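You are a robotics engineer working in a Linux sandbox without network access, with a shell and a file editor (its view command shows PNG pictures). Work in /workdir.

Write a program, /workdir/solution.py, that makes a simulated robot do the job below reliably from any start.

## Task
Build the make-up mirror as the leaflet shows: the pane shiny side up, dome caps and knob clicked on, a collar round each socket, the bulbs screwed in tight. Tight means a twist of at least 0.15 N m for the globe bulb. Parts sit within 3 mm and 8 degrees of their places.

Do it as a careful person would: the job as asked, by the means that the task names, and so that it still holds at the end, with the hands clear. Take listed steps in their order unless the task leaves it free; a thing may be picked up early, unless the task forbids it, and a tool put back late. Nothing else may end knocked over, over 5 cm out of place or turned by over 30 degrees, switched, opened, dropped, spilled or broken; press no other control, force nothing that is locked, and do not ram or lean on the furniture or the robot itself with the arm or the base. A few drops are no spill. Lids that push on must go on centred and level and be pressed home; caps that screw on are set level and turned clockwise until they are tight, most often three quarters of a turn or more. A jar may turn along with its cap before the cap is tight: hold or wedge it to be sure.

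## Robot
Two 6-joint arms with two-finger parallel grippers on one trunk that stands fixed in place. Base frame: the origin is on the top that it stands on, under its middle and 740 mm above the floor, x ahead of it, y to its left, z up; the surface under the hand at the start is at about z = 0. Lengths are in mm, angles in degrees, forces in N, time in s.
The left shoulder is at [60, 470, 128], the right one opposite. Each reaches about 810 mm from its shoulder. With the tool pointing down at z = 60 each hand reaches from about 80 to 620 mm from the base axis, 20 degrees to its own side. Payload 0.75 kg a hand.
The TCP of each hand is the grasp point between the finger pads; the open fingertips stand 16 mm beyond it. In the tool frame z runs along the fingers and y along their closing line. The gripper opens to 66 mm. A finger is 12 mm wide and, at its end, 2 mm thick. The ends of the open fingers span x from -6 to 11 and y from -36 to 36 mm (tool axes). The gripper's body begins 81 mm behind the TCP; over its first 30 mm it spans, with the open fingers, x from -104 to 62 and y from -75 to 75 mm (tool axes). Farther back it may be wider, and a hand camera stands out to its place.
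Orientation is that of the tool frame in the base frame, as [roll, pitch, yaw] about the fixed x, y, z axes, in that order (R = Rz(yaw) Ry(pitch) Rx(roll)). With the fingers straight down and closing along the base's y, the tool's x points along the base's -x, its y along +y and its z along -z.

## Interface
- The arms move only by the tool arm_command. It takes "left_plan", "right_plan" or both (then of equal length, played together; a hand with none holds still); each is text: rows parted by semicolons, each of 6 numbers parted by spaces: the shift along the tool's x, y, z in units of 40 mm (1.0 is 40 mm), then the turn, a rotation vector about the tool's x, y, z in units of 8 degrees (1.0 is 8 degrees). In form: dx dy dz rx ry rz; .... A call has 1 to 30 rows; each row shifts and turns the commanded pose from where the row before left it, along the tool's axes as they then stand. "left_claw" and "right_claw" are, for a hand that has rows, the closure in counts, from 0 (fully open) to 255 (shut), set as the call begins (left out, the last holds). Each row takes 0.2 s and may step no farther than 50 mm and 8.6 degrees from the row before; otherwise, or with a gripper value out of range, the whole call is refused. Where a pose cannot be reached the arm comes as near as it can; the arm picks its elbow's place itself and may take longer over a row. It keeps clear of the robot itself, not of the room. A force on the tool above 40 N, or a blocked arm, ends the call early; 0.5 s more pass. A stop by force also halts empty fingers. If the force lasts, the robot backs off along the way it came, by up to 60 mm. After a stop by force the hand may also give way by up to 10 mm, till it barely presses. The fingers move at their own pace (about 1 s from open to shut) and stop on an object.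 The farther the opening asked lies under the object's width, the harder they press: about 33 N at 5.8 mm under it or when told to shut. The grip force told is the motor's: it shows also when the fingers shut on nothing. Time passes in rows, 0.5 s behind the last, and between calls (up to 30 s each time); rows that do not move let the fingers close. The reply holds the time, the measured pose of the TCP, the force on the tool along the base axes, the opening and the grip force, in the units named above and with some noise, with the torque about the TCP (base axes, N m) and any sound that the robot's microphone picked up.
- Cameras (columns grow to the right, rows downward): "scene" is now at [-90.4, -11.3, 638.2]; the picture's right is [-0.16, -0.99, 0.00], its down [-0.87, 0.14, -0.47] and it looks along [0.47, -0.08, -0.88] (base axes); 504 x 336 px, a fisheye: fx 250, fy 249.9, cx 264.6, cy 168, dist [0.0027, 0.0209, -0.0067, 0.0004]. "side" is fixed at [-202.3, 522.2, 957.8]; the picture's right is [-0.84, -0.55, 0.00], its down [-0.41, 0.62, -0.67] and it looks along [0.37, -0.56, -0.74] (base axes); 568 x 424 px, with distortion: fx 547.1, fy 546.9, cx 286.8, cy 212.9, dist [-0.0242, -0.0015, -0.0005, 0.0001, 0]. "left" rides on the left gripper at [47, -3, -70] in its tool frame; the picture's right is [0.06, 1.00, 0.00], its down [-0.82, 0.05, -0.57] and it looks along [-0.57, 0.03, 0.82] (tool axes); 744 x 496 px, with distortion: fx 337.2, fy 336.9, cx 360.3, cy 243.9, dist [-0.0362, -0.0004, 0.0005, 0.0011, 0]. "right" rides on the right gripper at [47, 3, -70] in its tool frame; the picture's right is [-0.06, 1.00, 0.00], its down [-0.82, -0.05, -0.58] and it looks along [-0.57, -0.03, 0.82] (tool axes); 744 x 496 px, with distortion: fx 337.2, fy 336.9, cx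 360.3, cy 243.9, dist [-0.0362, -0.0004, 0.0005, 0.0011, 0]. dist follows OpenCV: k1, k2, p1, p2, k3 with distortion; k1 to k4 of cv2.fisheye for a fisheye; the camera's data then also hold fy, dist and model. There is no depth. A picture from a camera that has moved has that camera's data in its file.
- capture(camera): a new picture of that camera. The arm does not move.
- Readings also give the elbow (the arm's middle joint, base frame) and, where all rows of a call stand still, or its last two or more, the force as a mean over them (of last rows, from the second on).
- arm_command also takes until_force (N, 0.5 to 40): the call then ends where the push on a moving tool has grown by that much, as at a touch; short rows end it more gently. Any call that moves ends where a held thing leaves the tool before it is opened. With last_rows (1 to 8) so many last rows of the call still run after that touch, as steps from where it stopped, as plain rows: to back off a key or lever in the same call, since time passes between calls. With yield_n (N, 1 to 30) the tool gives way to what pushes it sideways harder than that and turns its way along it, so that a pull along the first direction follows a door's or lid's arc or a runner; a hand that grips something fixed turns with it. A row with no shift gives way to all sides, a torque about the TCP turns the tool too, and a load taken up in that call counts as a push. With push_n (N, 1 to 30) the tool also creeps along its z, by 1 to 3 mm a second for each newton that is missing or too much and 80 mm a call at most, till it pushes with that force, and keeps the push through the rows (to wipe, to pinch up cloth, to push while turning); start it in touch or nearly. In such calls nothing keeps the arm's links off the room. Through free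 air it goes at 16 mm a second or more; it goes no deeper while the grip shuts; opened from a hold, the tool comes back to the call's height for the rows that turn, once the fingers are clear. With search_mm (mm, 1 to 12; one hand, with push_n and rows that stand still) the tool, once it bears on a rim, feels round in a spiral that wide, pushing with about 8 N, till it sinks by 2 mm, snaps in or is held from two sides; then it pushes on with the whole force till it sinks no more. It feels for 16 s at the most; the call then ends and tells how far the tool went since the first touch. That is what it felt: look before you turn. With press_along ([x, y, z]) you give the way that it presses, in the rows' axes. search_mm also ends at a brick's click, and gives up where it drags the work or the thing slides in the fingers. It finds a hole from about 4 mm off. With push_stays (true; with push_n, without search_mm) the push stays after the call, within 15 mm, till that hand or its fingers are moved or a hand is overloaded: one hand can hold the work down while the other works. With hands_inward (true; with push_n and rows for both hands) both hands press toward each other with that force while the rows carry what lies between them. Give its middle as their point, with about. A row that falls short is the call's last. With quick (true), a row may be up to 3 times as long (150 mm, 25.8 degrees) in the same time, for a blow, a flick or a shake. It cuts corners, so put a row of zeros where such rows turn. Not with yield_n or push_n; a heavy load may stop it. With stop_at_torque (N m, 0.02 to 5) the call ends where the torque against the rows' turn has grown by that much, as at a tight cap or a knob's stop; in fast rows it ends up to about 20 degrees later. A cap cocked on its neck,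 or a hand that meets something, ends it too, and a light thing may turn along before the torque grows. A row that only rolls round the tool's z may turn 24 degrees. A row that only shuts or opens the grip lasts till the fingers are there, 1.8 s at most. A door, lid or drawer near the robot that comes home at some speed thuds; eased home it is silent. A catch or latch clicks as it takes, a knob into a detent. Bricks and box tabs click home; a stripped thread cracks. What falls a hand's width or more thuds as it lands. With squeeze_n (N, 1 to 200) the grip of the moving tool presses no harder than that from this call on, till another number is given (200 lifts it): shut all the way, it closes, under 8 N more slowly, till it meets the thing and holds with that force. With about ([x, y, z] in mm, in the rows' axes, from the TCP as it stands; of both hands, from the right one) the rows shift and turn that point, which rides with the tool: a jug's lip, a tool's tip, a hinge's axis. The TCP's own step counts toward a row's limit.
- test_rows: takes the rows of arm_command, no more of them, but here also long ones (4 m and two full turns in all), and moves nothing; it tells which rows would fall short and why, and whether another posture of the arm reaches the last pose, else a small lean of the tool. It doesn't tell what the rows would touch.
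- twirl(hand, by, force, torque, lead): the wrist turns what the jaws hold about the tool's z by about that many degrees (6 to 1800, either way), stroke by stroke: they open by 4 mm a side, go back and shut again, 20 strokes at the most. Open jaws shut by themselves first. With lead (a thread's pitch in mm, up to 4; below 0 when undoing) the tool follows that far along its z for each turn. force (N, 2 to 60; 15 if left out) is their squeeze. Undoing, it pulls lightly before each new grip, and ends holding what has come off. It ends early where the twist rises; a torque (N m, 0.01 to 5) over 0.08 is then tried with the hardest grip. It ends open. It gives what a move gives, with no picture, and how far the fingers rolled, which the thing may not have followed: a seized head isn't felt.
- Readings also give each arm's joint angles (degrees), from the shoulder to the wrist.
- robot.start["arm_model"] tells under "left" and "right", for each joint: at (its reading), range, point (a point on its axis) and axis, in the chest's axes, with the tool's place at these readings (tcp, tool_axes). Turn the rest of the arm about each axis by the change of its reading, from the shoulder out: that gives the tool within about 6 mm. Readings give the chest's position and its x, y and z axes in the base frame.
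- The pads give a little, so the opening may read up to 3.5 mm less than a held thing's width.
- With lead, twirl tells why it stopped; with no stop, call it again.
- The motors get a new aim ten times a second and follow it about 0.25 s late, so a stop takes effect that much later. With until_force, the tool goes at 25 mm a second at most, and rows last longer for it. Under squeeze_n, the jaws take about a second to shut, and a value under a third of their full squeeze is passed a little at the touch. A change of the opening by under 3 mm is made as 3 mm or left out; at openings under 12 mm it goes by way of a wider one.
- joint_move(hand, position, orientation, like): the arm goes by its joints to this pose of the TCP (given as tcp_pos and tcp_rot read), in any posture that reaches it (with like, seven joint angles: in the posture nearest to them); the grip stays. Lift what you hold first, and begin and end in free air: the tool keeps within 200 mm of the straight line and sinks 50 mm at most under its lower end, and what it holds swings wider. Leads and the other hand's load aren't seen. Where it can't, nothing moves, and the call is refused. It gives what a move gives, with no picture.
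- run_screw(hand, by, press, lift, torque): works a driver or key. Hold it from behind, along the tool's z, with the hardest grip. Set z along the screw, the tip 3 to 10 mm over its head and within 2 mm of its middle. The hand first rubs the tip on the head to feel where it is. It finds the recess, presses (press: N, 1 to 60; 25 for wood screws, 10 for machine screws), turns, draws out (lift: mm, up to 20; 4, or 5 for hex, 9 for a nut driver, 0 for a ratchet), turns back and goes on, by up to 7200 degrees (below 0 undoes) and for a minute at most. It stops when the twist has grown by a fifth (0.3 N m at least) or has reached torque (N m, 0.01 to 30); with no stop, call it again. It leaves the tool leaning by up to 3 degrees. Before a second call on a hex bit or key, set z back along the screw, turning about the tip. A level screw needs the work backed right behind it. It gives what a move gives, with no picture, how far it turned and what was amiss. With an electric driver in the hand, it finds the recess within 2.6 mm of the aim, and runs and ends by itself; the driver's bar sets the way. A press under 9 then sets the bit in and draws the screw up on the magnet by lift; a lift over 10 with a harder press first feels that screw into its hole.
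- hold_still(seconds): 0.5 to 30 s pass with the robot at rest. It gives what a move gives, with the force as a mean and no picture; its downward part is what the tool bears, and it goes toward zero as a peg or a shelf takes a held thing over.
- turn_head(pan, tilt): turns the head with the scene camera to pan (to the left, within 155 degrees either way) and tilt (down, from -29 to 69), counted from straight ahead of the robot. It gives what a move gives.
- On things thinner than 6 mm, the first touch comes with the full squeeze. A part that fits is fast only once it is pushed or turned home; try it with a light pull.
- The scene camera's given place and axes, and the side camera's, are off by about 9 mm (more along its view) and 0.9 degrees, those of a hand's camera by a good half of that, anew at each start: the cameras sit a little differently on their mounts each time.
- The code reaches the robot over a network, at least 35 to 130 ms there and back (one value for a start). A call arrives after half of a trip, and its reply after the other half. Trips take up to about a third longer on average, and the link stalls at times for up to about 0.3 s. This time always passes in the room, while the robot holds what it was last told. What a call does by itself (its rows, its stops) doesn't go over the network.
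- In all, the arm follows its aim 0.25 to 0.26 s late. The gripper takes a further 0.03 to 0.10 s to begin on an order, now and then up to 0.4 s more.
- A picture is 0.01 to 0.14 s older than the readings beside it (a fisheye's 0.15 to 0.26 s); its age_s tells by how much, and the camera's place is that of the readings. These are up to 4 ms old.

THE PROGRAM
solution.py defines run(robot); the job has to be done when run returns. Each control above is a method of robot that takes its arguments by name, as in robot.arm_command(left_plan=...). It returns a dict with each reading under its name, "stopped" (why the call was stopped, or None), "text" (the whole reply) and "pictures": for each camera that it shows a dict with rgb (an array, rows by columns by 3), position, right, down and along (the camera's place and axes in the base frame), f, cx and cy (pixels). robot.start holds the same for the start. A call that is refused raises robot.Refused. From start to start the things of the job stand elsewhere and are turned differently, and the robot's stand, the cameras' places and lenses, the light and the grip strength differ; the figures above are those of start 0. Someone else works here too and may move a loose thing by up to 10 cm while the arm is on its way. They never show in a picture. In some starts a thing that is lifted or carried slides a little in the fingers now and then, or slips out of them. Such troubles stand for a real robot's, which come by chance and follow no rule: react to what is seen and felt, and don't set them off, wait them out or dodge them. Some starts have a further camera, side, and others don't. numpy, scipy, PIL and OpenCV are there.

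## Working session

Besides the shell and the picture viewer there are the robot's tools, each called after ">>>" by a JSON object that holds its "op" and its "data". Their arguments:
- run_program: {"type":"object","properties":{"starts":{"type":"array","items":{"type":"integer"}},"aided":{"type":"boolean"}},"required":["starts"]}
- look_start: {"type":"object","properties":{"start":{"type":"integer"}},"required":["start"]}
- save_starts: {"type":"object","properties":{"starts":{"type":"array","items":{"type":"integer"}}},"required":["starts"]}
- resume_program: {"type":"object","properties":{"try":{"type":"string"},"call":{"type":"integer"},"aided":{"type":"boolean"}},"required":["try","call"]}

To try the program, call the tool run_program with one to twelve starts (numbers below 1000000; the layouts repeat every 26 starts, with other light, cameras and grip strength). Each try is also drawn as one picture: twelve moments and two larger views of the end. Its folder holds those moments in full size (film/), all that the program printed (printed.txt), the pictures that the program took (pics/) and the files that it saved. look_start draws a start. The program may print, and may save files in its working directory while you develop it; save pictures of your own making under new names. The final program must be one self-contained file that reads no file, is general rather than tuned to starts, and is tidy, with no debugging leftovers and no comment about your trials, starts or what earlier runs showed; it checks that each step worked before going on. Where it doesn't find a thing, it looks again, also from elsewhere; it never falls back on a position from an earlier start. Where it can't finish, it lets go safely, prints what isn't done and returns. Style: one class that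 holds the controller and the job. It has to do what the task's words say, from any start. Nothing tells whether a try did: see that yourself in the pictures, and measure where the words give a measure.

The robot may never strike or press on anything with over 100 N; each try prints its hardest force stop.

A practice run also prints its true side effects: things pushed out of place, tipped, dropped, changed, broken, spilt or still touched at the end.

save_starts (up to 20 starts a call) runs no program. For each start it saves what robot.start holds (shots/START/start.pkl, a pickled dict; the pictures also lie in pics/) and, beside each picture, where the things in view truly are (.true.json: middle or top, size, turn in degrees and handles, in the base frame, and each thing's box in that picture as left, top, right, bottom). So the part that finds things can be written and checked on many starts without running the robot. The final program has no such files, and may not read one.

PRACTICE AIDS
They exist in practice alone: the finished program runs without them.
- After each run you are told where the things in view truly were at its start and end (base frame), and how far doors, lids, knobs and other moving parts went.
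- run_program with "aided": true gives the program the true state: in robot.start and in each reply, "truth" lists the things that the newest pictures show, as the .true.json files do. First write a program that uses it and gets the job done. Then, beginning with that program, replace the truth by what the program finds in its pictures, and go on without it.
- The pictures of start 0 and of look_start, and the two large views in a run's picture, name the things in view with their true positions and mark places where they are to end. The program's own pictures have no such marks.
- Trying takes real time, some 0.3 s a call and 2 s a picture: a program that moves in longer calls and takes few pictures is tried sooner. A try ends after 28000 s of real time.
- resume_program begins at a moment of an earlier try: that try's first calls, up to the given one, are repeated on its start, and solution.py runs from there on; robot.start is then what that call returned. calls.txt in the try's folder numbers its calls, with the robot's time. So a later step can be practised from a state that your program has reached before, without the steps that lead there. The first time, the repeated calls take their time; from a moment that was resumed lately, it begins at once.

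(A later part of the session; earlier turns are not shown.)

```bash
cd /workdir; cat src/c_motion.py
```

```text
class MirrorBuilder:
    """The controller and the job. A step that goes wrong raises RuntimeError, and is then tried anew."""

    def __init__(self, robot):
        self.robot = robot
        self.casts = {}
        self.frame = self.leaflet = self.rack = self.pane = self.rest = None
        self.pane_fitted = False
        self.loose, self.fitted = [], []
        self.snapped = False
        self.frame_in_doubt = False
        self.searches = 0
        self.shunned = []  # tool poses at which something went wrong; plans keep away from them
        self.left, self.right = self.arms = [self.new_arm("left", 1), self.new_arm("right", -1)]
        self.busy = self.left
        self.read(robot.start)
        for arm in self.arms:
            camera = camera_pose(robot.start["pictures"][arm.name])
            arm.mount = arm.read_mount = inv(arm.shoulder @ forward(arm.q)[0]) @ camera

    # ---- Arms ----

    @staticmethod
    def new_arm(name, side):
        """base, offset and mount are the true shoulder, joint zeros and camera, once calibrated."""
        shoulder = shift(60, 470 * side, 128)
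        return Record(name=name, side=side, shoulder=shoulder, base=shoulder, offset=np.zeros(6), mount=None,
                      read_mount=None, q=None, sense=np.zeros(6), width=OPEN_WIDTH, held=None, calibrated=False,
                      range=JOINT_RANGE if side > 0 else np.sort(JOINT_RANGE * MIRRORED, axis=0),
                      home=np.array([12 * side, -12, 82, 0, 105, 0.]))

    def read(self, reply):
        for arm in self.arms:
            roll, pitch, yaw = reply[arm.name + "_tcp_rot"]
            tool = pose(spin(2, yaw) @ spin(1, pitch) @ spin(0, roll), reply[arm.name + "_tcp_pos"])
            q = backward(inv(arm.shoulder) @ tool)
            if not np.isfinite(q).all():
                q = np.delete(reply[arm.name + "_joint angles"], 2) * (MIRRORED if arm.side > 0 else 1)
            arm.q, arm.width = q, reply[arm.name + "_gripper_width"]
        self.snapped |= "snap" in str(reply.get("heard"))
        return reply

    def holder(self):
        return next((arm for arm in self.arms if arm.held), None)

    def nearest_arm(self, point):
        return min(self.arms, key=lambda arm: norm((point - arm.base[:3, 3])[:2]))

    def other(self, arm):
        return self.right if arm is self.left else self.left

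    @staticmethod
    def tool(arm, q=None):
        """Where the tool truly is, now or at the joint readings q."""
        return arm.base @ forward((arm.q if q is None else q) + arm.offset)[0]

    @staticmethod
    def joints(arm, tool):
        """The joint readings at which the tool truly has these poses; NaN where it cannot."""
        true = backward(inv(arm.base) @ tool)
        q = true - arm.offset
        allowed = ((q > arm.range[0]) & (q < arm.range[1])).all(-1) & (true[..., 2] > STRAIGHTEST_ELBOW)
        return np.where(allowed[..., None], q, np.nan)

    @staticmethod
    def leeway(arm, q):
        """How far each joint is from the end of its range."""
        return np.minimum(q - arm.range[0], arm.range[1] - q)

    def command(self, arm, rows, width=None, **options):
        self.busy = arm
        for first in range(0, len(rows), 30):
            options[arm.name + "_plan"] = "; ".join(" ".join("%.5f" % v for v in row) for row in rows[first:first + 30])
            if width is not None:
                options[arm.name + "_claw"] = int(round(255 * (1 - np.clip(width / OPEN_WIDTH, 0, 1))))
            reply = self.read(self.robot.arm_command(**options))
            if reply["stopped"]:
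                break
        return reply

    def drive(self, arm, goals, width=None, pace=1.0, rest=None):
        """Move through these joint angles, with the command leading the joints by their lag.

        rest: the share of the lead for friction that stays once the arm is there; under all of it the joints creep on.
        """
        corners = np.vstack([arm.q, goals])
        path = np.vstack([np.linspace(a, b, int(abs(b - a).max()) + 2)[:-1] for a, b in zip(corners, corners[1:])]
                         + [corners[-1]])
        tools = forward(path)[0]
        steps = untwist(inv(tools[:-1]) @ tools[1:])
        length = np.r_[0, np.cumsum(np.maximum(norm(steps[:, :3], axis=1) / 45, norm(steps[:, 3:], axis=1) / 8) + 1e-9)]
        count = int(length[-1] / pace + 1.9)
        share = np.cumsum(np.r_[0.5, np.ones(count - 2), 0.4] if count > 1 else [1])
        stops = np.stack([np.interp(share / share[-1] * length[-1], length, joint) for joint in path.T], 1)
        commands, last = [arm.q + joint_lag(arm.q, arm.sense)], arm.q
        for q in stops:
            moving = abs(q - last) > 0.04
            arm.sense, last = np.where(moving, np.sign(q - last), arm.sense), np.where(moving, q, last)
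            commands.append(q + joint_lag(q, arm.sense))
        commands += commands[-1:] * 2
        if rest is not None:
            arm.sense = np.zeros(6) + rest
            commands += [commands[-1], stops[-1] + joint_lag(stops[-1], arm.sense)]
        reply = self.command(arm, rows_between(forward(commands)[0]), width)
        if reply["stopped"]:
            raise RuntimeError("the %s arm was stopped: %s" % (arm.name, reply["stopped"]))
        return reply

    def line(self, arm, start, end):
        """Joint angles along the straight way between two poses of the tool."""
        step = untwist(inv(start) @ end)
        count = int(max(norm(step[:3]) / 8, norm(step[3:]) / 3)) + 1
        return self.joints(arm, np.array([start @ twist(step * (i + 1) / count) for i in range(count)]))

    def glide(self, arm, goal, width=None, pace=0.5, rest=None):
        way = self.line(arm, self.tool(arm), goal)
        if np.isnan(way[-1]).any():
            raise RuntimeError("the %s arm cannot reach its goal" % arm.name)
        return self.drive(arm, way[~np.isnan(way).any(1)], width, pace, rest)

    def settle(self, arm, goal, point, within, depth=None, rest=0):
        """Glide to a pose, and correct until the tool's `point` is that near its place, across and in height.

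        The joints stick and jump, so the demand is eased from try to try. Corrections that add up mean that it is blocked.
        """
        self.glide(arm, goal, rest=rest)
        offs = []
        for ease in 1, 1, 1, 1, 1, 1.3, 1.6, 2, 2, 2.5, 3, 3, 3, 3:
            tool = self.tool(arm)
            offs.append(carry(tool, point) - carry(goal, point))
            if norm(offs[-1][:2]) < ease * within and abs(offs[-1][2]) < ease * (depth or within):
                return
            if norm(np.sum(offs[1:], axis=0)) > 13:
                break
            self.glide(arm, tool @ twist(0.7 * untwist(inv(tool) @ goal)), rest=rest)
        raise RuntimeError("the %s arm stays %.0f mm off its goal" % (arm.name, norm(offs[-1])))

    def rise(self, arm, height, width=None):
        """Go straight up, as far as the arm can."""
        way = self.line(arm, self.tool(arm), lifted(self.tool(arm), height))
        way = way[~np.isnan(way).any(1)]
        self.drive(arm, way if len(way) else arm.q - (0, height / 9, 0, 0, 0, 0), width, 0.5)

    def set_fingers(self, arm, width, **options):
        return self.command(arm, np.zeros((1, 6)), width, **options)

    def press(self, arm, force, rows, **options):
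        """Creep straight down until the tool pushes with this force."""
        down = [float(v) for v in -self.tool(arm)[2, :3]]
        return self.command(arm, np.zeros((rows, 6)), push_n=force, press_along=down, **options)

    def load_pose(self, arm):
        return self.tool(arm) @ arm.held.grip

    # ---- Keeping clear ----

    def arm_blocks(self, arm):
        """The hand and the forearm as obstacles to the other arm."""
        tool, elbow, wrist = forward(arm.q + arm.offset)
        balls = [(carry(tool, (0, 0, -25)), 50), (carry(tool, (-20, 0, -105)), 90), (wrist, 55), ((wrist + elbow) / 2, 70)]
        return [block(pose(at=at), (0, 0), at[2] + radius, radius, at[2] - radius)
                for point, radius in balls for at in [carry(arm.base, point)]]

    def base_blocks(self):
        return [post(arm.base[:2, 3], radius, top) for arm in self.arms for radius, top in ((108, 22), (80, 170))]

    def mast_blocks(self):
        foot = (self.left.base[:2, 3] + self.right.base[:2, 3]) / 2 - (60, 0)
        return [post(foot, 55, 45), post(foot, 38, 700, lean=-0.08)]

    def rack_blocks(self):
        return [] if self.rack is None else [block(self.rack, RACK_HALF, RACK_TOP)]

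    def furniture(self):
        blocks = self.base_blocks() + self.mast_blocks() + self.rack_blocks() + [block(shift(850, 0, 0), (60, 2000), 2000)]
        if self.leaflet is not None:
            blocks.append(block(self.leaflet @ shift(36, 0, 0), (40, LEAFLET_HALF_WIDTH), LEAFLET_TOP, 6, lean=LEAFLET_LEAN))
        if self.rest is not None:
            blocks.append(block(self.rest, (45, 45), REST_TOP))
        return blocks

    def pane_blocks(self):
        if self.pane is None:
            return []
        heights = carry(self.pane, np.c_[HOLES * 1.3, np.zeros(4)])[:, 2]
        return [block(self.pane, PANE_HALF, heights.max() + PANE_THICKNESS, bottom=heights.min())]

    def frame_blocks(self):
        if self.frame is None:
            return []
        blocks = [block(self.frame, FRAME_HALF, BOARD_TOP)]
        for axis, side in itertools.product((0, 1), (-1, 1)):
            across = np.eye(2)[axis]
            middle = pose(at=np.r_[side * across * (FRAME_HALF - 6), 0])
            blocks.append(block(self.frame @ middle, np.where(across, 6, FRAME_HALF), BORDER_TOP))
        for places, radius, top in (SOCKETS, 11, SOCKET_TOP), (STUDS, 8, STANDOFF_TOP), (STUDS, 3.5, PIN_TOP), ([SHAFT], 3, SHAFT_TOP):
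            blocks += [post(self.on_frame(place), radius, top) for place in places]
        return blocks

    def on_frame(self, place, height=0):
        return carry(self.frame, np.r_[place, height])

    def seat_pose(self, part):
        return self.frame @ shift(*part.kind.seats[part.seat], part.height)

    def ground(self, point):
        """The heights at which a part could rest at this point."""
        def over(M, half):
            return M is not None and (abs(carry(inv(M), point)[:2]) < half).all()

        if self.pane_fitted and over(self.pane, PANE_HALF):
            return [STANDOFF_TOP + PANE_THICKNESS]
        if over(self.frame, FRAME_HALF):
            on_socket = norm(carry(inv(self.frame), point)[:2] - SOCKETS, axis=1).min() < 14
            return [BOARD_TOP] + [SOCKET_TOP] * int(on_socket)
        return [RACK_TOP if over(self.rack, RACK_HALF) else 0]

    def obstacles(self, skip=None):
        blocks = self.furniture() + self.frame_blocks() + ([] if skip == "pane" else self.pane_blocks())
        for part in self.loose:
            blocks += [] if part is skip else part_blocks(part.kind, part.pose)
        for part in self.fitted:
            blocks += [] if part is skip else part_blocks(part.kind, self.seat_pose(part))
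        return blocks

    @staticmethod
    def load_balls(held):
        """Balls that cover a held thing, in the tool's axes."""
        if held is None:
            return np.zeros((0, 4))
        if held.kind is BULB:
            balls = np.array([(0, 0, 0, 22.5), (0, 0, -32, 14), (0, 0, -51, 7)])
        elif held.kind is None:
            balls = np.array([(x, y, 2.5, 6) for x in np.linspace(-82, 82, 7) for y in np.linspace(-87, 87, 7)])
        else:
            balls = np.array([(0, 0, held.kind.height / 2, held.kind.radius + 1)])
        return np.c_[carry(held.grip, balls[:, :3]), balls[:, 3]]

    def gaps(self, arm, q, blocks, width, load=None):
        """For each set of joint angles, the room around each ball of the gripper, its load and the forearm."""
        q = np.atleast_2d(q)
        tool, elbow, wrist = forward(q + arm.offset)
        balls = np.vstack([gripper_balls(width), self.load_balls(load)])
        forearm = np.stack([elbow + share * (wrist - elbow) for share in (0, 0.3, 0.55, 0.8)], 1)
        points = carry(arm.base, np.concatenate([carry(tool, balls[:, :3]), forearm], 1))
        room = np.concatenate([distance_to(blocks, points[i:i + 64]) for i in range(0, len(points), 64)])
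        read = carry(arm.shoulder @ forward(q)[0], gripper_balls(width)[:, :3])
        room[:, :read.shape[1]] = np.minimum(room[:, :read.shape[1]], distance_to(KEEP_OUT, read))
        return np.minimum(room, points[..., 2]) - np.r_[balls[:, 3], [36] * 4]

    def crowding(self, arm, q, blocks, width, margin=1):
        """A cost for coming near things: infinite where the arm cannot go or would come within the margin."""
        cost, reached = np.full(len(q), np.inf), ~np.isnan(q).any(1)
        if reached.any():
            gaps = self.gaps(arm, q[reached], blocks, width)
            radius = np.r_[gripper_balls(width)[:, 3], [36] * 4]
            least, ample = np.where(radius > 13, 2.5, 0) + margin - 1, np.minimum(1.5 * radius, 22)
            near = (np.maximum(1 - gaps / ample, 0) ** 2).sum(1)
            cost[reached] = np.where((gaps > least).all(1), near, np.inf)
        return cost

    @staticmethod
    def effort(start, q):
        """Roughly the seconds that a move takes."""
        return np.nan_to_num(norm((q - start) * (1.6, 1.6, 1.3, 1, 1, 1), axis=-1) / 40, nan=np.inf)

    def unease(self, tools):
        """A cost for tool poses like those at which something went wrong before."""
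        cost = np.zeros(len(tools))
        for shunned in self.shunned:
            apart = untwist(inv(shunned) @ tools)
            cost += 4 * ((norm(apart[:, :3], axis=1) < 70) & (norm(apart[:, 3:], axis=1) < 22))
        return cost

    def travel(self, arm, goal, width=None, pace=1.0):
        """Go to joint angles in free air, arching over whatever is in the way."""
        if np.isnan(goal).any():
            raise RuntimeError("the %s arm cannot reach its goal" % arm.name)
        blocks, start = self.obstacles() + self.arm_blocks(self.other(arm)), arm.q
        spread = max(arm.width, width or 0)
        raises = [np.array(step, float) for step in [(0, 0, 0, 0, 0, 0), (0, -8, 0, 0, 0, 0), (0, -18, 0, 0, 0, 0),
                                                     (0, -14, -14, 0, 0, 0), (0, -35, 15, 0, 0, 0)]]
        routes = [[start + a, goal + b] for a in raises for b in raises]
        routes += [[start + a, np.r_[start[0], arm.home[1:5], start[5]], np.r_[goal[0], arm.home[1:5], goal[5]], goal + b]
                   for a in raises[:3] for b in raises[:3]]
        routes = [np.vstack([start, np.clip(route, *arm.range), goal]) for route in routes]
        ends = self.gaps(arm, [start, goal], blocks, spread, arm.held).min(1)
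        best = (-np.inf, None)
        for route in sorted(routes, key=lambda route: self.effort(route[:-1], route[1:]).sum()):
            path = np.vstack([np.linspace(a, b, int(abs(b - a).max() / 2) + 2) for a, b in zip(route, route[1:])])
            away = self.effort(start, path), self.effort(goal, path)
            wanted = np.minimum(22, np.minimum(ends[0] - 1 + 15 * away[0], ends[1] - 1 + 15 * away[1]))
            spare = (self.gaps(arm, path, blocks, spread, arm.held).min(1) - wanted).min()
            if spare > best[0]:
                best = (spare, route)
            if spare >= 0:
                break
        if best[0] < -12:
            raise RuntimeError("the %s arm finds no free way" % arm.name)
        self.drive(arm, best[1][1:], width, pace)
        if norm((self.tool(arm) - self.tool(arm, goal))[:3, 3]) > 25:
            raise RuntimeError("the %s arm fell short of its goal" % arm.name)

    def park(self, arm):
        if abs(arm.q - arm.home)[:5].max() > 5:
            self.travel(arm, np.r_[arm.home[:5], arm.q[5]])
```

```bash
cd /workdir; cat src/d_seeing.py
```

```text
    # ---- Looking ----

    def capture(self, camera):
        picture = self.robot.capture(camera=camera)["pictures"][camera]
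        if camera not in self.casts:
            self.casts[camera] = colour_cast(picture)
        return make_view(picture, self.casts[camera], camera_pose(picture))

    def look(self, arm, margin=2):
        """A view from a hand's camera at its true pose, with the fingers marked as hiding what lies behind."""
        view = self.capture(arm.name)
        view.tool = self.tool(arm)
        view.pose = view.tool @ arm.mount
        for piece in finger_pieces(arm.width):
            paint(view, view.hidden, carry(view.tool, piece), margin)
        return view

    @staticmethod
    def hiding(view, bodies, margin=2):
        """The same view, with these bodies hiding what lies behind them too."""
        masked = Record(**vars(view))
        masked.hidden = view.hidden.copy()
        for points in bodies:
            paint(view, masked.hidden, points, margin)
        return masked

    def view_options(self, arm, point, distances, downward):
        """Free joint angles at which the camera sees a point, clear of the fingers, about this steeply."""
        aim = spin(0, 20) @ (0, 0, 1)
        options = [tool_poses(point, carry(arm.mount, aim * distance), np.arange(0, 360, 15), 75 - np.array(downward))[0]
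                   for distance in distances]
        q = self.joints(arm, np.concatenate(options))
        q = q[~np.isnan(q).any(1)]
        blocks = self.obstacles() + self.arm_blocks(self.other(arm))
        return q[self.gaps(arm, q, blocks, OPEN_WIDTH, arm.held).min(1) > 30] if len(q) else q

    def look_at(self, arm, point, distance, downward=(90, 80, 70, 60, 50, 40), turn=None):
        """Look at a point as steeply as the arm can, with the wrist about as it is or turned to `turn`."""
        near = arm.q if turn is None else np.r_[arm.q[:5], turn]
        for angle in downward:
            q = self.view_options(arm, point, [distance], [angle])
            if len(q):
                cost = self.effort(near, q) + self.unease(self.tool(arm, q))
                self.travel(arm, q[cost.argmin()], OPEN_WIDTH if arm.held is None else None)
                return self.look(arm)
        raise RuntimeError("the %s camera cannot be brought to look at %s" % (arm.name, np.round(point)))

    def find_frame(self, view):
        """Search a scene view for the frame; the standoffs, or its last pose, tell which way round it lies."""
        found, score = search_from_above(view, view.masks["pink"], BOARD_TOP, BOARD_HALF, range(-90, 90, 3))
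        if score < 0.35:
            return None
        ways = [found, found @ pose(spin(2, 180))]
        if self.frame is not None:
            return max(ways, key=lambda M: M[:3, 0] @ self.frame[:3, 0])
        ways = [fit(view, lambda v, M: frame_traces(v, M, False), M, (10, 10, 0, 0, 0, 3), (4, 3, 2)).pose for M in ways]
        dots = np.vstack([ring(4, np.r_[stud, 42], 6) for stud in STUDS])
        return min(ways, key=lambda M: sample(view.masks["pink"], project(view, dots, M)[None]).mean())

    def find_large_things(self):
        """Find the frame, the leaflet, the rack and the pane with the scene camera."""
        for pan, tilt in (0, 58), (-25, 55), (25, 55), (0, 45), (0, 68):
            self.read(self.robot.turn_head(pan=pan, tilt=tilt))
            view = self.capture("scene")
            frame = self.find_frame(view)
            if frame is not None:
                break
        else:
            raise RuntimeError("the frame is not to be seen")
        self.frame = frame
        view = self.hiding(view, map(block_points, self.frame_blocks()[:1] + self.base_blocks()), 1)
        other = 1 - 2 * view.masks["green"]
        self.leaflet = fit(view, leaflet_traces, self.find_leaflet(view, other), (15, 15, 0, 0, 0, 4), (6, 4, 3, 2, 2)).pose
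        view = self.hiding(view, [carry(self.leaflet, leaflet_face([-1, 1], [0, LEAFLET_TOP]))], 1)
        rack, score = search_from_above(view, view.masks["wood"] - view.masks["green"], RACK_TOP, RACK_HALF, range(-90, 90, 5))
        self.rack = fit(view, rack_traces, rack, (15, 15, 0, 0, 0, 4), (6, 4, 3, 2, 2)).pose if score > 0.7 else None
        view = self.hiding(view, map(block_points, self.rack_blocks()), 1)
        pane, score = search_from_above(view, other, REST_TOP + PANE_THICKNESS, PANE_HALF, range(-90, 90, 4))
        self.pane = self.rest = lifted(pane, REST_TOP) if score > 0.8 else None

    @staticmethod
    def find_leaflet(view, other):
        """The pose of the leaflet's foot: a leaning sheet with the table beside it and in front of it."""
        other = cv2.GaussianBlur(other * (view.hidden == 0), (0, 0), 1)
        heights, foot = [15, 40, 65, 90], np.linspace(-0.9, 0.9, 8)
        inside = np.vstack([leaflet_face([-0.95, 0.95], heights), leaflet_face(foot, [15])])
        outside = np.vstack([leaflet_face([-1.05, 1.05], heights), leaflet_face(foot, [-4])])
        x, y, yaw = (a.ravel() for a in np.meshgrid(np.arange(400, 680, 7), np.arange(-400, 400, 7), np.arange(-8, 9, 4)))
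        poses = pose(spin(2, yaw), np.c_[x, y, 0 * x])
        score = (sample(other, project(view, inside, poses)) - sample(other, project(view, outside, poses))).mean(1)
        return poses[score.argmax()]

    def fit_frame(self, view, start, spread, reaches, bodies=()):
        """Fit the frame to a hand camera's view, leaving out what the pane, the bulbs and these bodies hide."""
        bodies = list(bodies) + [block_points(obstacle) for obstacle in self.pane_blocks()]
        bodies += [body for part in self.fitted if part.kind is BULB for body in self.bodies(view, BULB, self.seat_pose(part))]
        return fit(self.hiding(view, bodies), lambda v, M: frame_traces(v, M, not self.pane_fitted), start, spread, reaches)

    def sight_frame(self, view):
        """Fit the frame to a view in which it may lie far from where it is expected."""
        moved = search_from_above(view, view.masks["pink"] - view.masks["green"], BOARD_TOP, BOARD_HALF,
                                  bearing(self.frame[:3, 0]) + np.arange(-45, 46, 5))[0]
        return best_fit([self.fit_frame(view, search_frame(view, start, spread), (30, 30, 30, 6, 6, 6), (12, 8, 5, 3, 2, 2))
                         for start, spread in ((self.frame, (15, 15, 15, 4, 4, 4)), (moved, (12, 12, 12, 2.5, 2.5, 2.5)))])

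    def measure_frame(self, view, bodies=()):
        """The frame's pose as this view has it, if it shows enough of it. The pose that is kept follows."""
        seen = self.fit_frame(view, self.frame, (1.5, 1.5, 0.6, 0.15, 0.15, 0.4), (12, 7, 4, 2, 2), bodies)
        if seen.count > 14 and seen.share > 0.5 and (seen.count > 120 or norm((seen.pose - self.frame)[:2, 3]) < 6):
            self.place_frame(seen.pose)
            return seen.pose
        if seen.visible > 45:
            self.frame_in_doubt = True
            raise RuntimeError("the frame is not where it was")
        return self.frame

    def find_frame_again(self, arm):
        self.park(self.other(arm))
        seen = self.sight_frame(self.look_at(arm, self.on_frame((0, 0), BOARD_TOP), 380))
        if seen.count < 80 or seen.share < 0.55:
            raise RuntimeError("the frame is not to be seen")
        self.place_frame(seen.pose)
        self.frame_in_doubt = False

    def place_frame(self, M):
        self.frame = flat(M)
        if self.pane_fitted:
            self.pane = self.frame @ shift(*PANE_SEAT, STANDOFF_TOP)

    @staticmethod
    def bodies(view, kind, M):
        return [carry(M, piece) for piece in part_pieces(view, M, kind)]

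    # ---- Calibration ----

    def calibrate(self, arm):
        """Fit the arm's shoulder, joint zeros and camera mount to pictures of the frame and of its own fingertips."""
        middle = self.on_frame((0, 0), BOARD_TOP)
        options = self.view_options(arm, middle, (290, 350, 410), range(50, 100, 8))
        options = options[self.tool(arm, options)[:, 2, 3] > 170]
        chosen = [options[self.effort(arm.q, options).argmin()]]
        while len(chosen) < 12:
            apart = norm((options[:, None] - np.array(chosen)) * (3, 2.5, 2, 1, 1.2, 0.5), axis=2)
            chosen.append(options[apart.min(1).argmax()])
        first = sorted(chosen[:6], key=lambda q: q[5] * np.sign(np.mean(np.array(chosen[:6])[:, 5]) - arm.q[5]))
        shots, brightest = [], 0
        for q in first + chosen[6:]:
            try:
                self.travel(arm, q, OPEN_WIDTH)
            except RuntimeError as trouble:
                print(trouble)
            view = self.look(arm, margin=30)
            brightest = np.maximum(brightest, view.image.mean(2))
            seen = self.sight_frame(view)
            if seen.count > 150 and seen.share > 0.75:
                shots.append((arm.q, self.frame @ inv(seen.pose) @ view.pose))
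                corners = finger_corners(brightest) if len(shots) >= 6 else None
                if self.adjust(arm, shots, view, corners) and corners is not None:
                    arm.calibrated = True
                    return
        raise RuntimeError("the %s arm could not be calibrated" % arm.name)

    def adjust(self, arm, shots, view, corners):
        """Set the arm's model from (joint readings, true camera pose) pairs; true if it explains them."""
        q, cameras = (np.array(column) for column in zip(*shots))
        spread = np.array([12, 12, 3, 1, 1, 1.5] + [3] * 5 + [3, 3, 5, 0.5, 0.5, 0.5])

        def misfit(x):
            x = x * spread
            arm.base, arm.offset, arm.mount = arm.shoulder @ twist(x[:6]), np.r_[0, x[6:11]], arm.read_mount @ twist(x[11:])
            off = untwist(inv(self.tool(arm, q)) @ cameras @ inv(arm.mount)) * (2.5, 2.5, 2.5, 14, 14, 14)
            tips = [] if corners is None else 3 * (pixels(view, carry(inv(arm.mount), FINGER_CORNERS)) - corners)
            return np.r_[off.ravel(), np.ravel(tips)]

        x = solve(misfit, np.zeros(len(spread)), 3)
        x = solve(misfit, x, 4, scale=np.where(np.arange(len(misfit(x))) < 6 * len(q), 3, np.inf))
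        off = abs(misfit(x))
        explained = off[:6 * len(q)].reshape(-1, 6).max(1) < 5
        return explained.sum() >= max(6, len(q) - 2) and off[6 * len(q):].max(initial=0) < 6 and abs(x[:2]).max() < 4

    # ---- Finding the loose parts ----

    def observe(self, view, anywhere=False):
        """Bring what is known of the loose things up to date with a hand camera's view.

        Parts are looked for on the table and in the rack; with `anywhere`, missing ones also on the frame and the pane.
        """
        self.rack, self.leaflet = self.follow(view, rack_traces, self.rack), self.follow(view, leaflet_traces, self.leaflet)
        known = [carry(self.leaflet, leaflet_face([-1, 1], [0, 80, 160, LEAFLET_TOP]))]
        known += [body for part in self.fitted for body in self.bodies(view, part.kind, self.seat_pose(part))]
        known += map(block_points, self.base_blocks() + self.mast_blocks())
        everywhere = self.hiding(view, known)
        off_pane = self.hiding(everywhere, map(block_points, self.pane_blocks()))
        found = self.spot_bulbs(off_pane)
        bulbs = [body for bulb in found for body in self.bodies(view, BULB, bulb.pose)]
        table = self.hiding(off_pane, bulbs + [block_points(large) for large in self.frame_blocks() + self.rack_blocks()])
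        found += self.spot_small_parts(table, (CAP, KNOB, COLLAR))
        for part in list(self.loose):
            middle = project(view, ring(part.kind.radius * 0.75, self.middle(part), 12))
            exposed = in_view(off_pane if part.kind is BULB else table, middle).all() and self.range_of(view, part.pose) < 450
            if exposed and sample(view.masks[part.kind.colour], middle[None]).mean() < 0.1:
                self.forget(part)
        for new in found:
            self.remember(view, new)
        if anywhere:
            border = self.hiding(everywhere, bulbs + [block_points(edge) for edge in self.frame_blocks()[1:5]], 0)
            for kind in self.missing():
                found = self.spot_bulbs(everywhere, True) if kind is BULB else self.spot_small_parts(border, [kind])
                for new in sorted(found, key=lambda seen: -seen.whole):
                    if self.lacks(kind):
                        self.remember(view, new)

    def remember(self, view, new):
        """Keep the sighting of a part, unless a much better one of that place is known.

        A bulb that stands in a socket may be partly screwed in, so it does not count as loose.
        """
        for seat in self.open_seats(BULB) if new.kind is BULB and lean_of(new.pose) < 15 else []:
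            if norm(self.on_frame(SOCKETS[seat], BULB.seated + 4) - new.pose[:3, 3]) < 15:
                self.note_fitted(BULB, seat, new.pose[2, 3])
                return
        new.doubt = self.range_of(view, new.pose) / new.whole ** 2
        same = [part for part in self.loose if norm(self.middle(part) - self.middle(new)) < new.kind.radius + 12]
        if all(new.doubt < max(part.doubt, 400) for part in same):
            self.loose = [part for part in self.loose if all(part is not old for old in same)] + [new]

    def forget(self, part):
        self.loose = [other for other in self.loose if other is not part]

    @staticmethod
    def follow(view, traces_of, M):
        """A better pose of the rack or the leaflet, if the view shows it well."""
        if M is None or carry(inv(view.pose), M[:3, 3])[2] < 80:
            return M
        seen = fit(view, traces_of, M, (5, 5, 0, 0, 0, 1), (14, 9, 5, 3, 2))
        return seen.pose if seen.share > 0.8 and seen.count > (20 if norm((seen.pose - M)[:3, 3]) < 5 else 35) else M

    @staticmethod
    def middle(part):
        return carry(part.pose, (0, 0, 0 if part.kind is BULB else part.kind.height / 2))

    @staticmethod
    def range_of(view, M):
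        return norm(M[:3, 3] - view.pose[:3, 3])

    def resting_points(self, view, pixel, height):
        """The points that a pixel may show, if they are this high over the table or over something on it."""
        ray, points = sight(view, pixel), []
        for level in (0, RACK_TOP, BOARD_TOP, SOCKET_TOP, STANDOFF_TOP + PANE_THICKNESS) if ray[2] < -0.45 else []:
            point = view.pose[:3, 3] + ray * (level + height - view.pose[2, 3]) / ray[2]
            if -90 < point[0] < 780 and abs(point[1]) < 820 and level in self.ground(point):
                points.append(point)
        return points

    def spot_small_parts(self, view, kinds):
        found = []
        for kind in kinds:
            mask = ((view.masks[kind.colour] > 0.5) & (view.hidden == 0)).astype(np.uint8)
            mask = cv2.morphologyEx(mask, cv2.MORPH_OPEN, np.ones((3, 3), np.uint8))
            for outline in cv2.findContours(mask, cv2.RETR_EXTERNAL, cv2.CHAIN_APPROX_SIMPLE)[0]:
                blob, tries = cv2.moments(cv2.convexHull(outline)), []
                if blob["m00"] < 50:
                    continue
                for point in self.resting_points(view, (blob["m10"] / blob["m00"], blob["m01"] / blob["m00"]), kind.height / 2):
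                    M = pose(at=point - (0, 0, kind.height / 2))
                    area = cv2.contourArea(cv2.convexHull(project(view, part_pieces(view, M, kind)[0], M).astype(np.float32)))
                    if 0.45 < blob["m00"] / area < (1.5 if point[2] < STANDOFF_TOP else 2.2):
                        tries.append(self.fit_resting(view, kind, point))
                seen = best_fit(tries)
                if seen.share > 0.7 and seen.whole > 0.5:
                    found.append(seen)
        return found

    def fit_part(self, view, kind, start, spread, pivot=None):
        reach = np.clip(1400 / self.range_of(view, start), 3, 12)
        seen = fit(view, lambda v, M: part_traces(v, M, kind), start, spread, (reach, reach * 0.6, 3, 2), pivot)
        seen.kind = kind
        return seen

    def fit_resting(self, view, kind, middle):
        """Fit a small part whose middle would be here if it stood upright; it may have fallen on its side or top."""
        centring = shift(0, 0, -kind.height / 2)
        upright = self.fit_part(view, kind, pose(at=middle) @ centring, (6, 6, 1, 0, 0, 0))
        if upright.share > (0.72 if kind is COLLAR else 0.88):
            return upright
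        signed = (2 * view.masks[kind.colour] - 1) * (view.hidden == 0)
        raised = middle + (0, 0, kind.radius - kind.height / 2)
        ways = [pose(spin(2, yaw) @ spin(1, 90), raised) @ centring for yaw in range(0, 360, 15)]
        tries = []
        for start in sorted(ways, key=lambda M: -overlap(view, M, kind, signed))[:3]:
            tries.append(self.fit_part(view, kind, start, (6, 6, 1, 0, 0, 10), pose(at=raised)))
        if kind is CAP:
            tries.append(self.fit_part(view, kind, pose(spin(1, 180), middle) @ centring, (6, 6, 1, 0, 0, 0)))
        tipped = best_fit(tries)
        return tipped if tipped.share > max(upright.share + 0.15, 0.8) else upright

    def spot_bulbs(self, view, anywhere=False):
        white = ((view.masks["white"] > 0.5) & (view.hidden == 0)).astype(np.uint8)
        depth = cv2.distanceTransform(np.pad(white, 1), cv2.DIST_L2, 5)[1:-1, 1:-1]
        peaks = (depth > 7) & (depth >= cv2.dilate(depth, np.ones((15, 15), np.uint8)))
        found = []
        for row, column in sorted(zip(*np.nonzero(peaks)), key=lambda peak: -depth[peak])[:40]:
            points = self.resting_points(view, (column, row), BULB.radius)
            points += [point for point in self.resting_points(view, (column, row), 45) if point[2] > 45]
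            globes = []
            for point in points:
                size = BULB.radius * view.focal[0] / carry(inv(view.pose), point)[2]
                new = all(norm(point - bulb.pose[:3, 3]) > 35 for bulb in found)
                if new and 0.7 < depth[row, column] / size < 1.25 and (anywhere or max(self.ground(point)) < BOARD_TOP):
                    globes.append(fit(view, body_traces, pose(at=point), (10, 10, 10, 0, 0, 0), (size / 3 + 2, size / 6 + 2, 3, 2)))
            globe = best_fit(globes)
            if globe.share > 0.5 and globe.whole > 0.4:
                seen = self.fit_bulb(view, globe.pose[:3, 3])
                if seen.share > 0.6 and seen.whole > 0.45 and all(norm((seen.pose - bulb.pose)[:3, 3]) > 35 for bulb in found):
                    found.append(seen)
        return found

    def fit_bulb(self, view, middle):
        """Fit a bulb about a globe: it lies, leans on something, or stands in the rack or a socket."""
        bulb = np.maximum(2 * view.masks["white"] - 1, -view.masks["green"] - view.masks["pink"] - 0.2) * (view.hidden == 0)
        ray, ground, tries = unit(middle - view.pose[:3, 3]), self.ground(middle), []
        rests = [(level + BULB.radius, lean) for level in {0, ground[0]} for lean in (LYING_LEAN, 100)]
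        rests += [(RACK_TOP + 42, 0)] * (RACK_TOP in ground) + [(BULB.seated + THREAD_LENGTH, 0)] * (SOCKET_TOP in ground)
        for height, lean in rests:
            point = middle + ray * (height - middle[2]) / ray[2]
            if norm(point - middle) < 0.1 * norm(middle - view.pose[:3, 3]) + 5:
                ways = [pose(spin(2, yaw) @ spin(1, lean), point) for yaw in range(0, 360 if lean else 1, 15)]
                start = max(ways, key=lambda M: overlap(view, M, BULB, bulb))
                ways = [pose(spin(2, yaw) @ start[:3, :3], point) for yaw in (0, -5, 5)]
                start = max(ways, key=lambda M: overlap(view, M, BULB, bulb))
                tries.append(self.fit_part(view, BULB, start, (4, 4, 2, 12, 4, 0), start))
                tries[-1].count *= 0.9 if lean > 90 else 1
        return best_fit(tries)

    def lacks(self, kind):
        """Whether fewer parts of a kind are known than the mirror needs."""
        known = self.loose + self.fitted + [arm.held for arm in self.arms if arm.held]
        return sum(part.kind is kind for part in known) < len(kind.seats)

    def missing(self):
        return [kind for kind in KINDS if self.lacks(kind)]

    def survey(self, arm, anywhere=False, turn=None):
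        """Look over this arm's half of the table, until all parts are known."""
        for x, y in (620, 330), (450, 450), (270, 520), (230, 250), (60, 200), (150, -40), (520, 60), (80, 640):
            if self.missing():
                self.glance(arm, np.array([x, y * arm.side, 0]), 400 if turn is None else 330, anywhere, turn)

    def glance(self, arm, point, distance, anywhere=False, turn=None):
        try:
            self.observe(self.look_at(arm, point, distance, turn=turn), anywhere)
        except RuntimeError as trouble:
            print(trouble)
```

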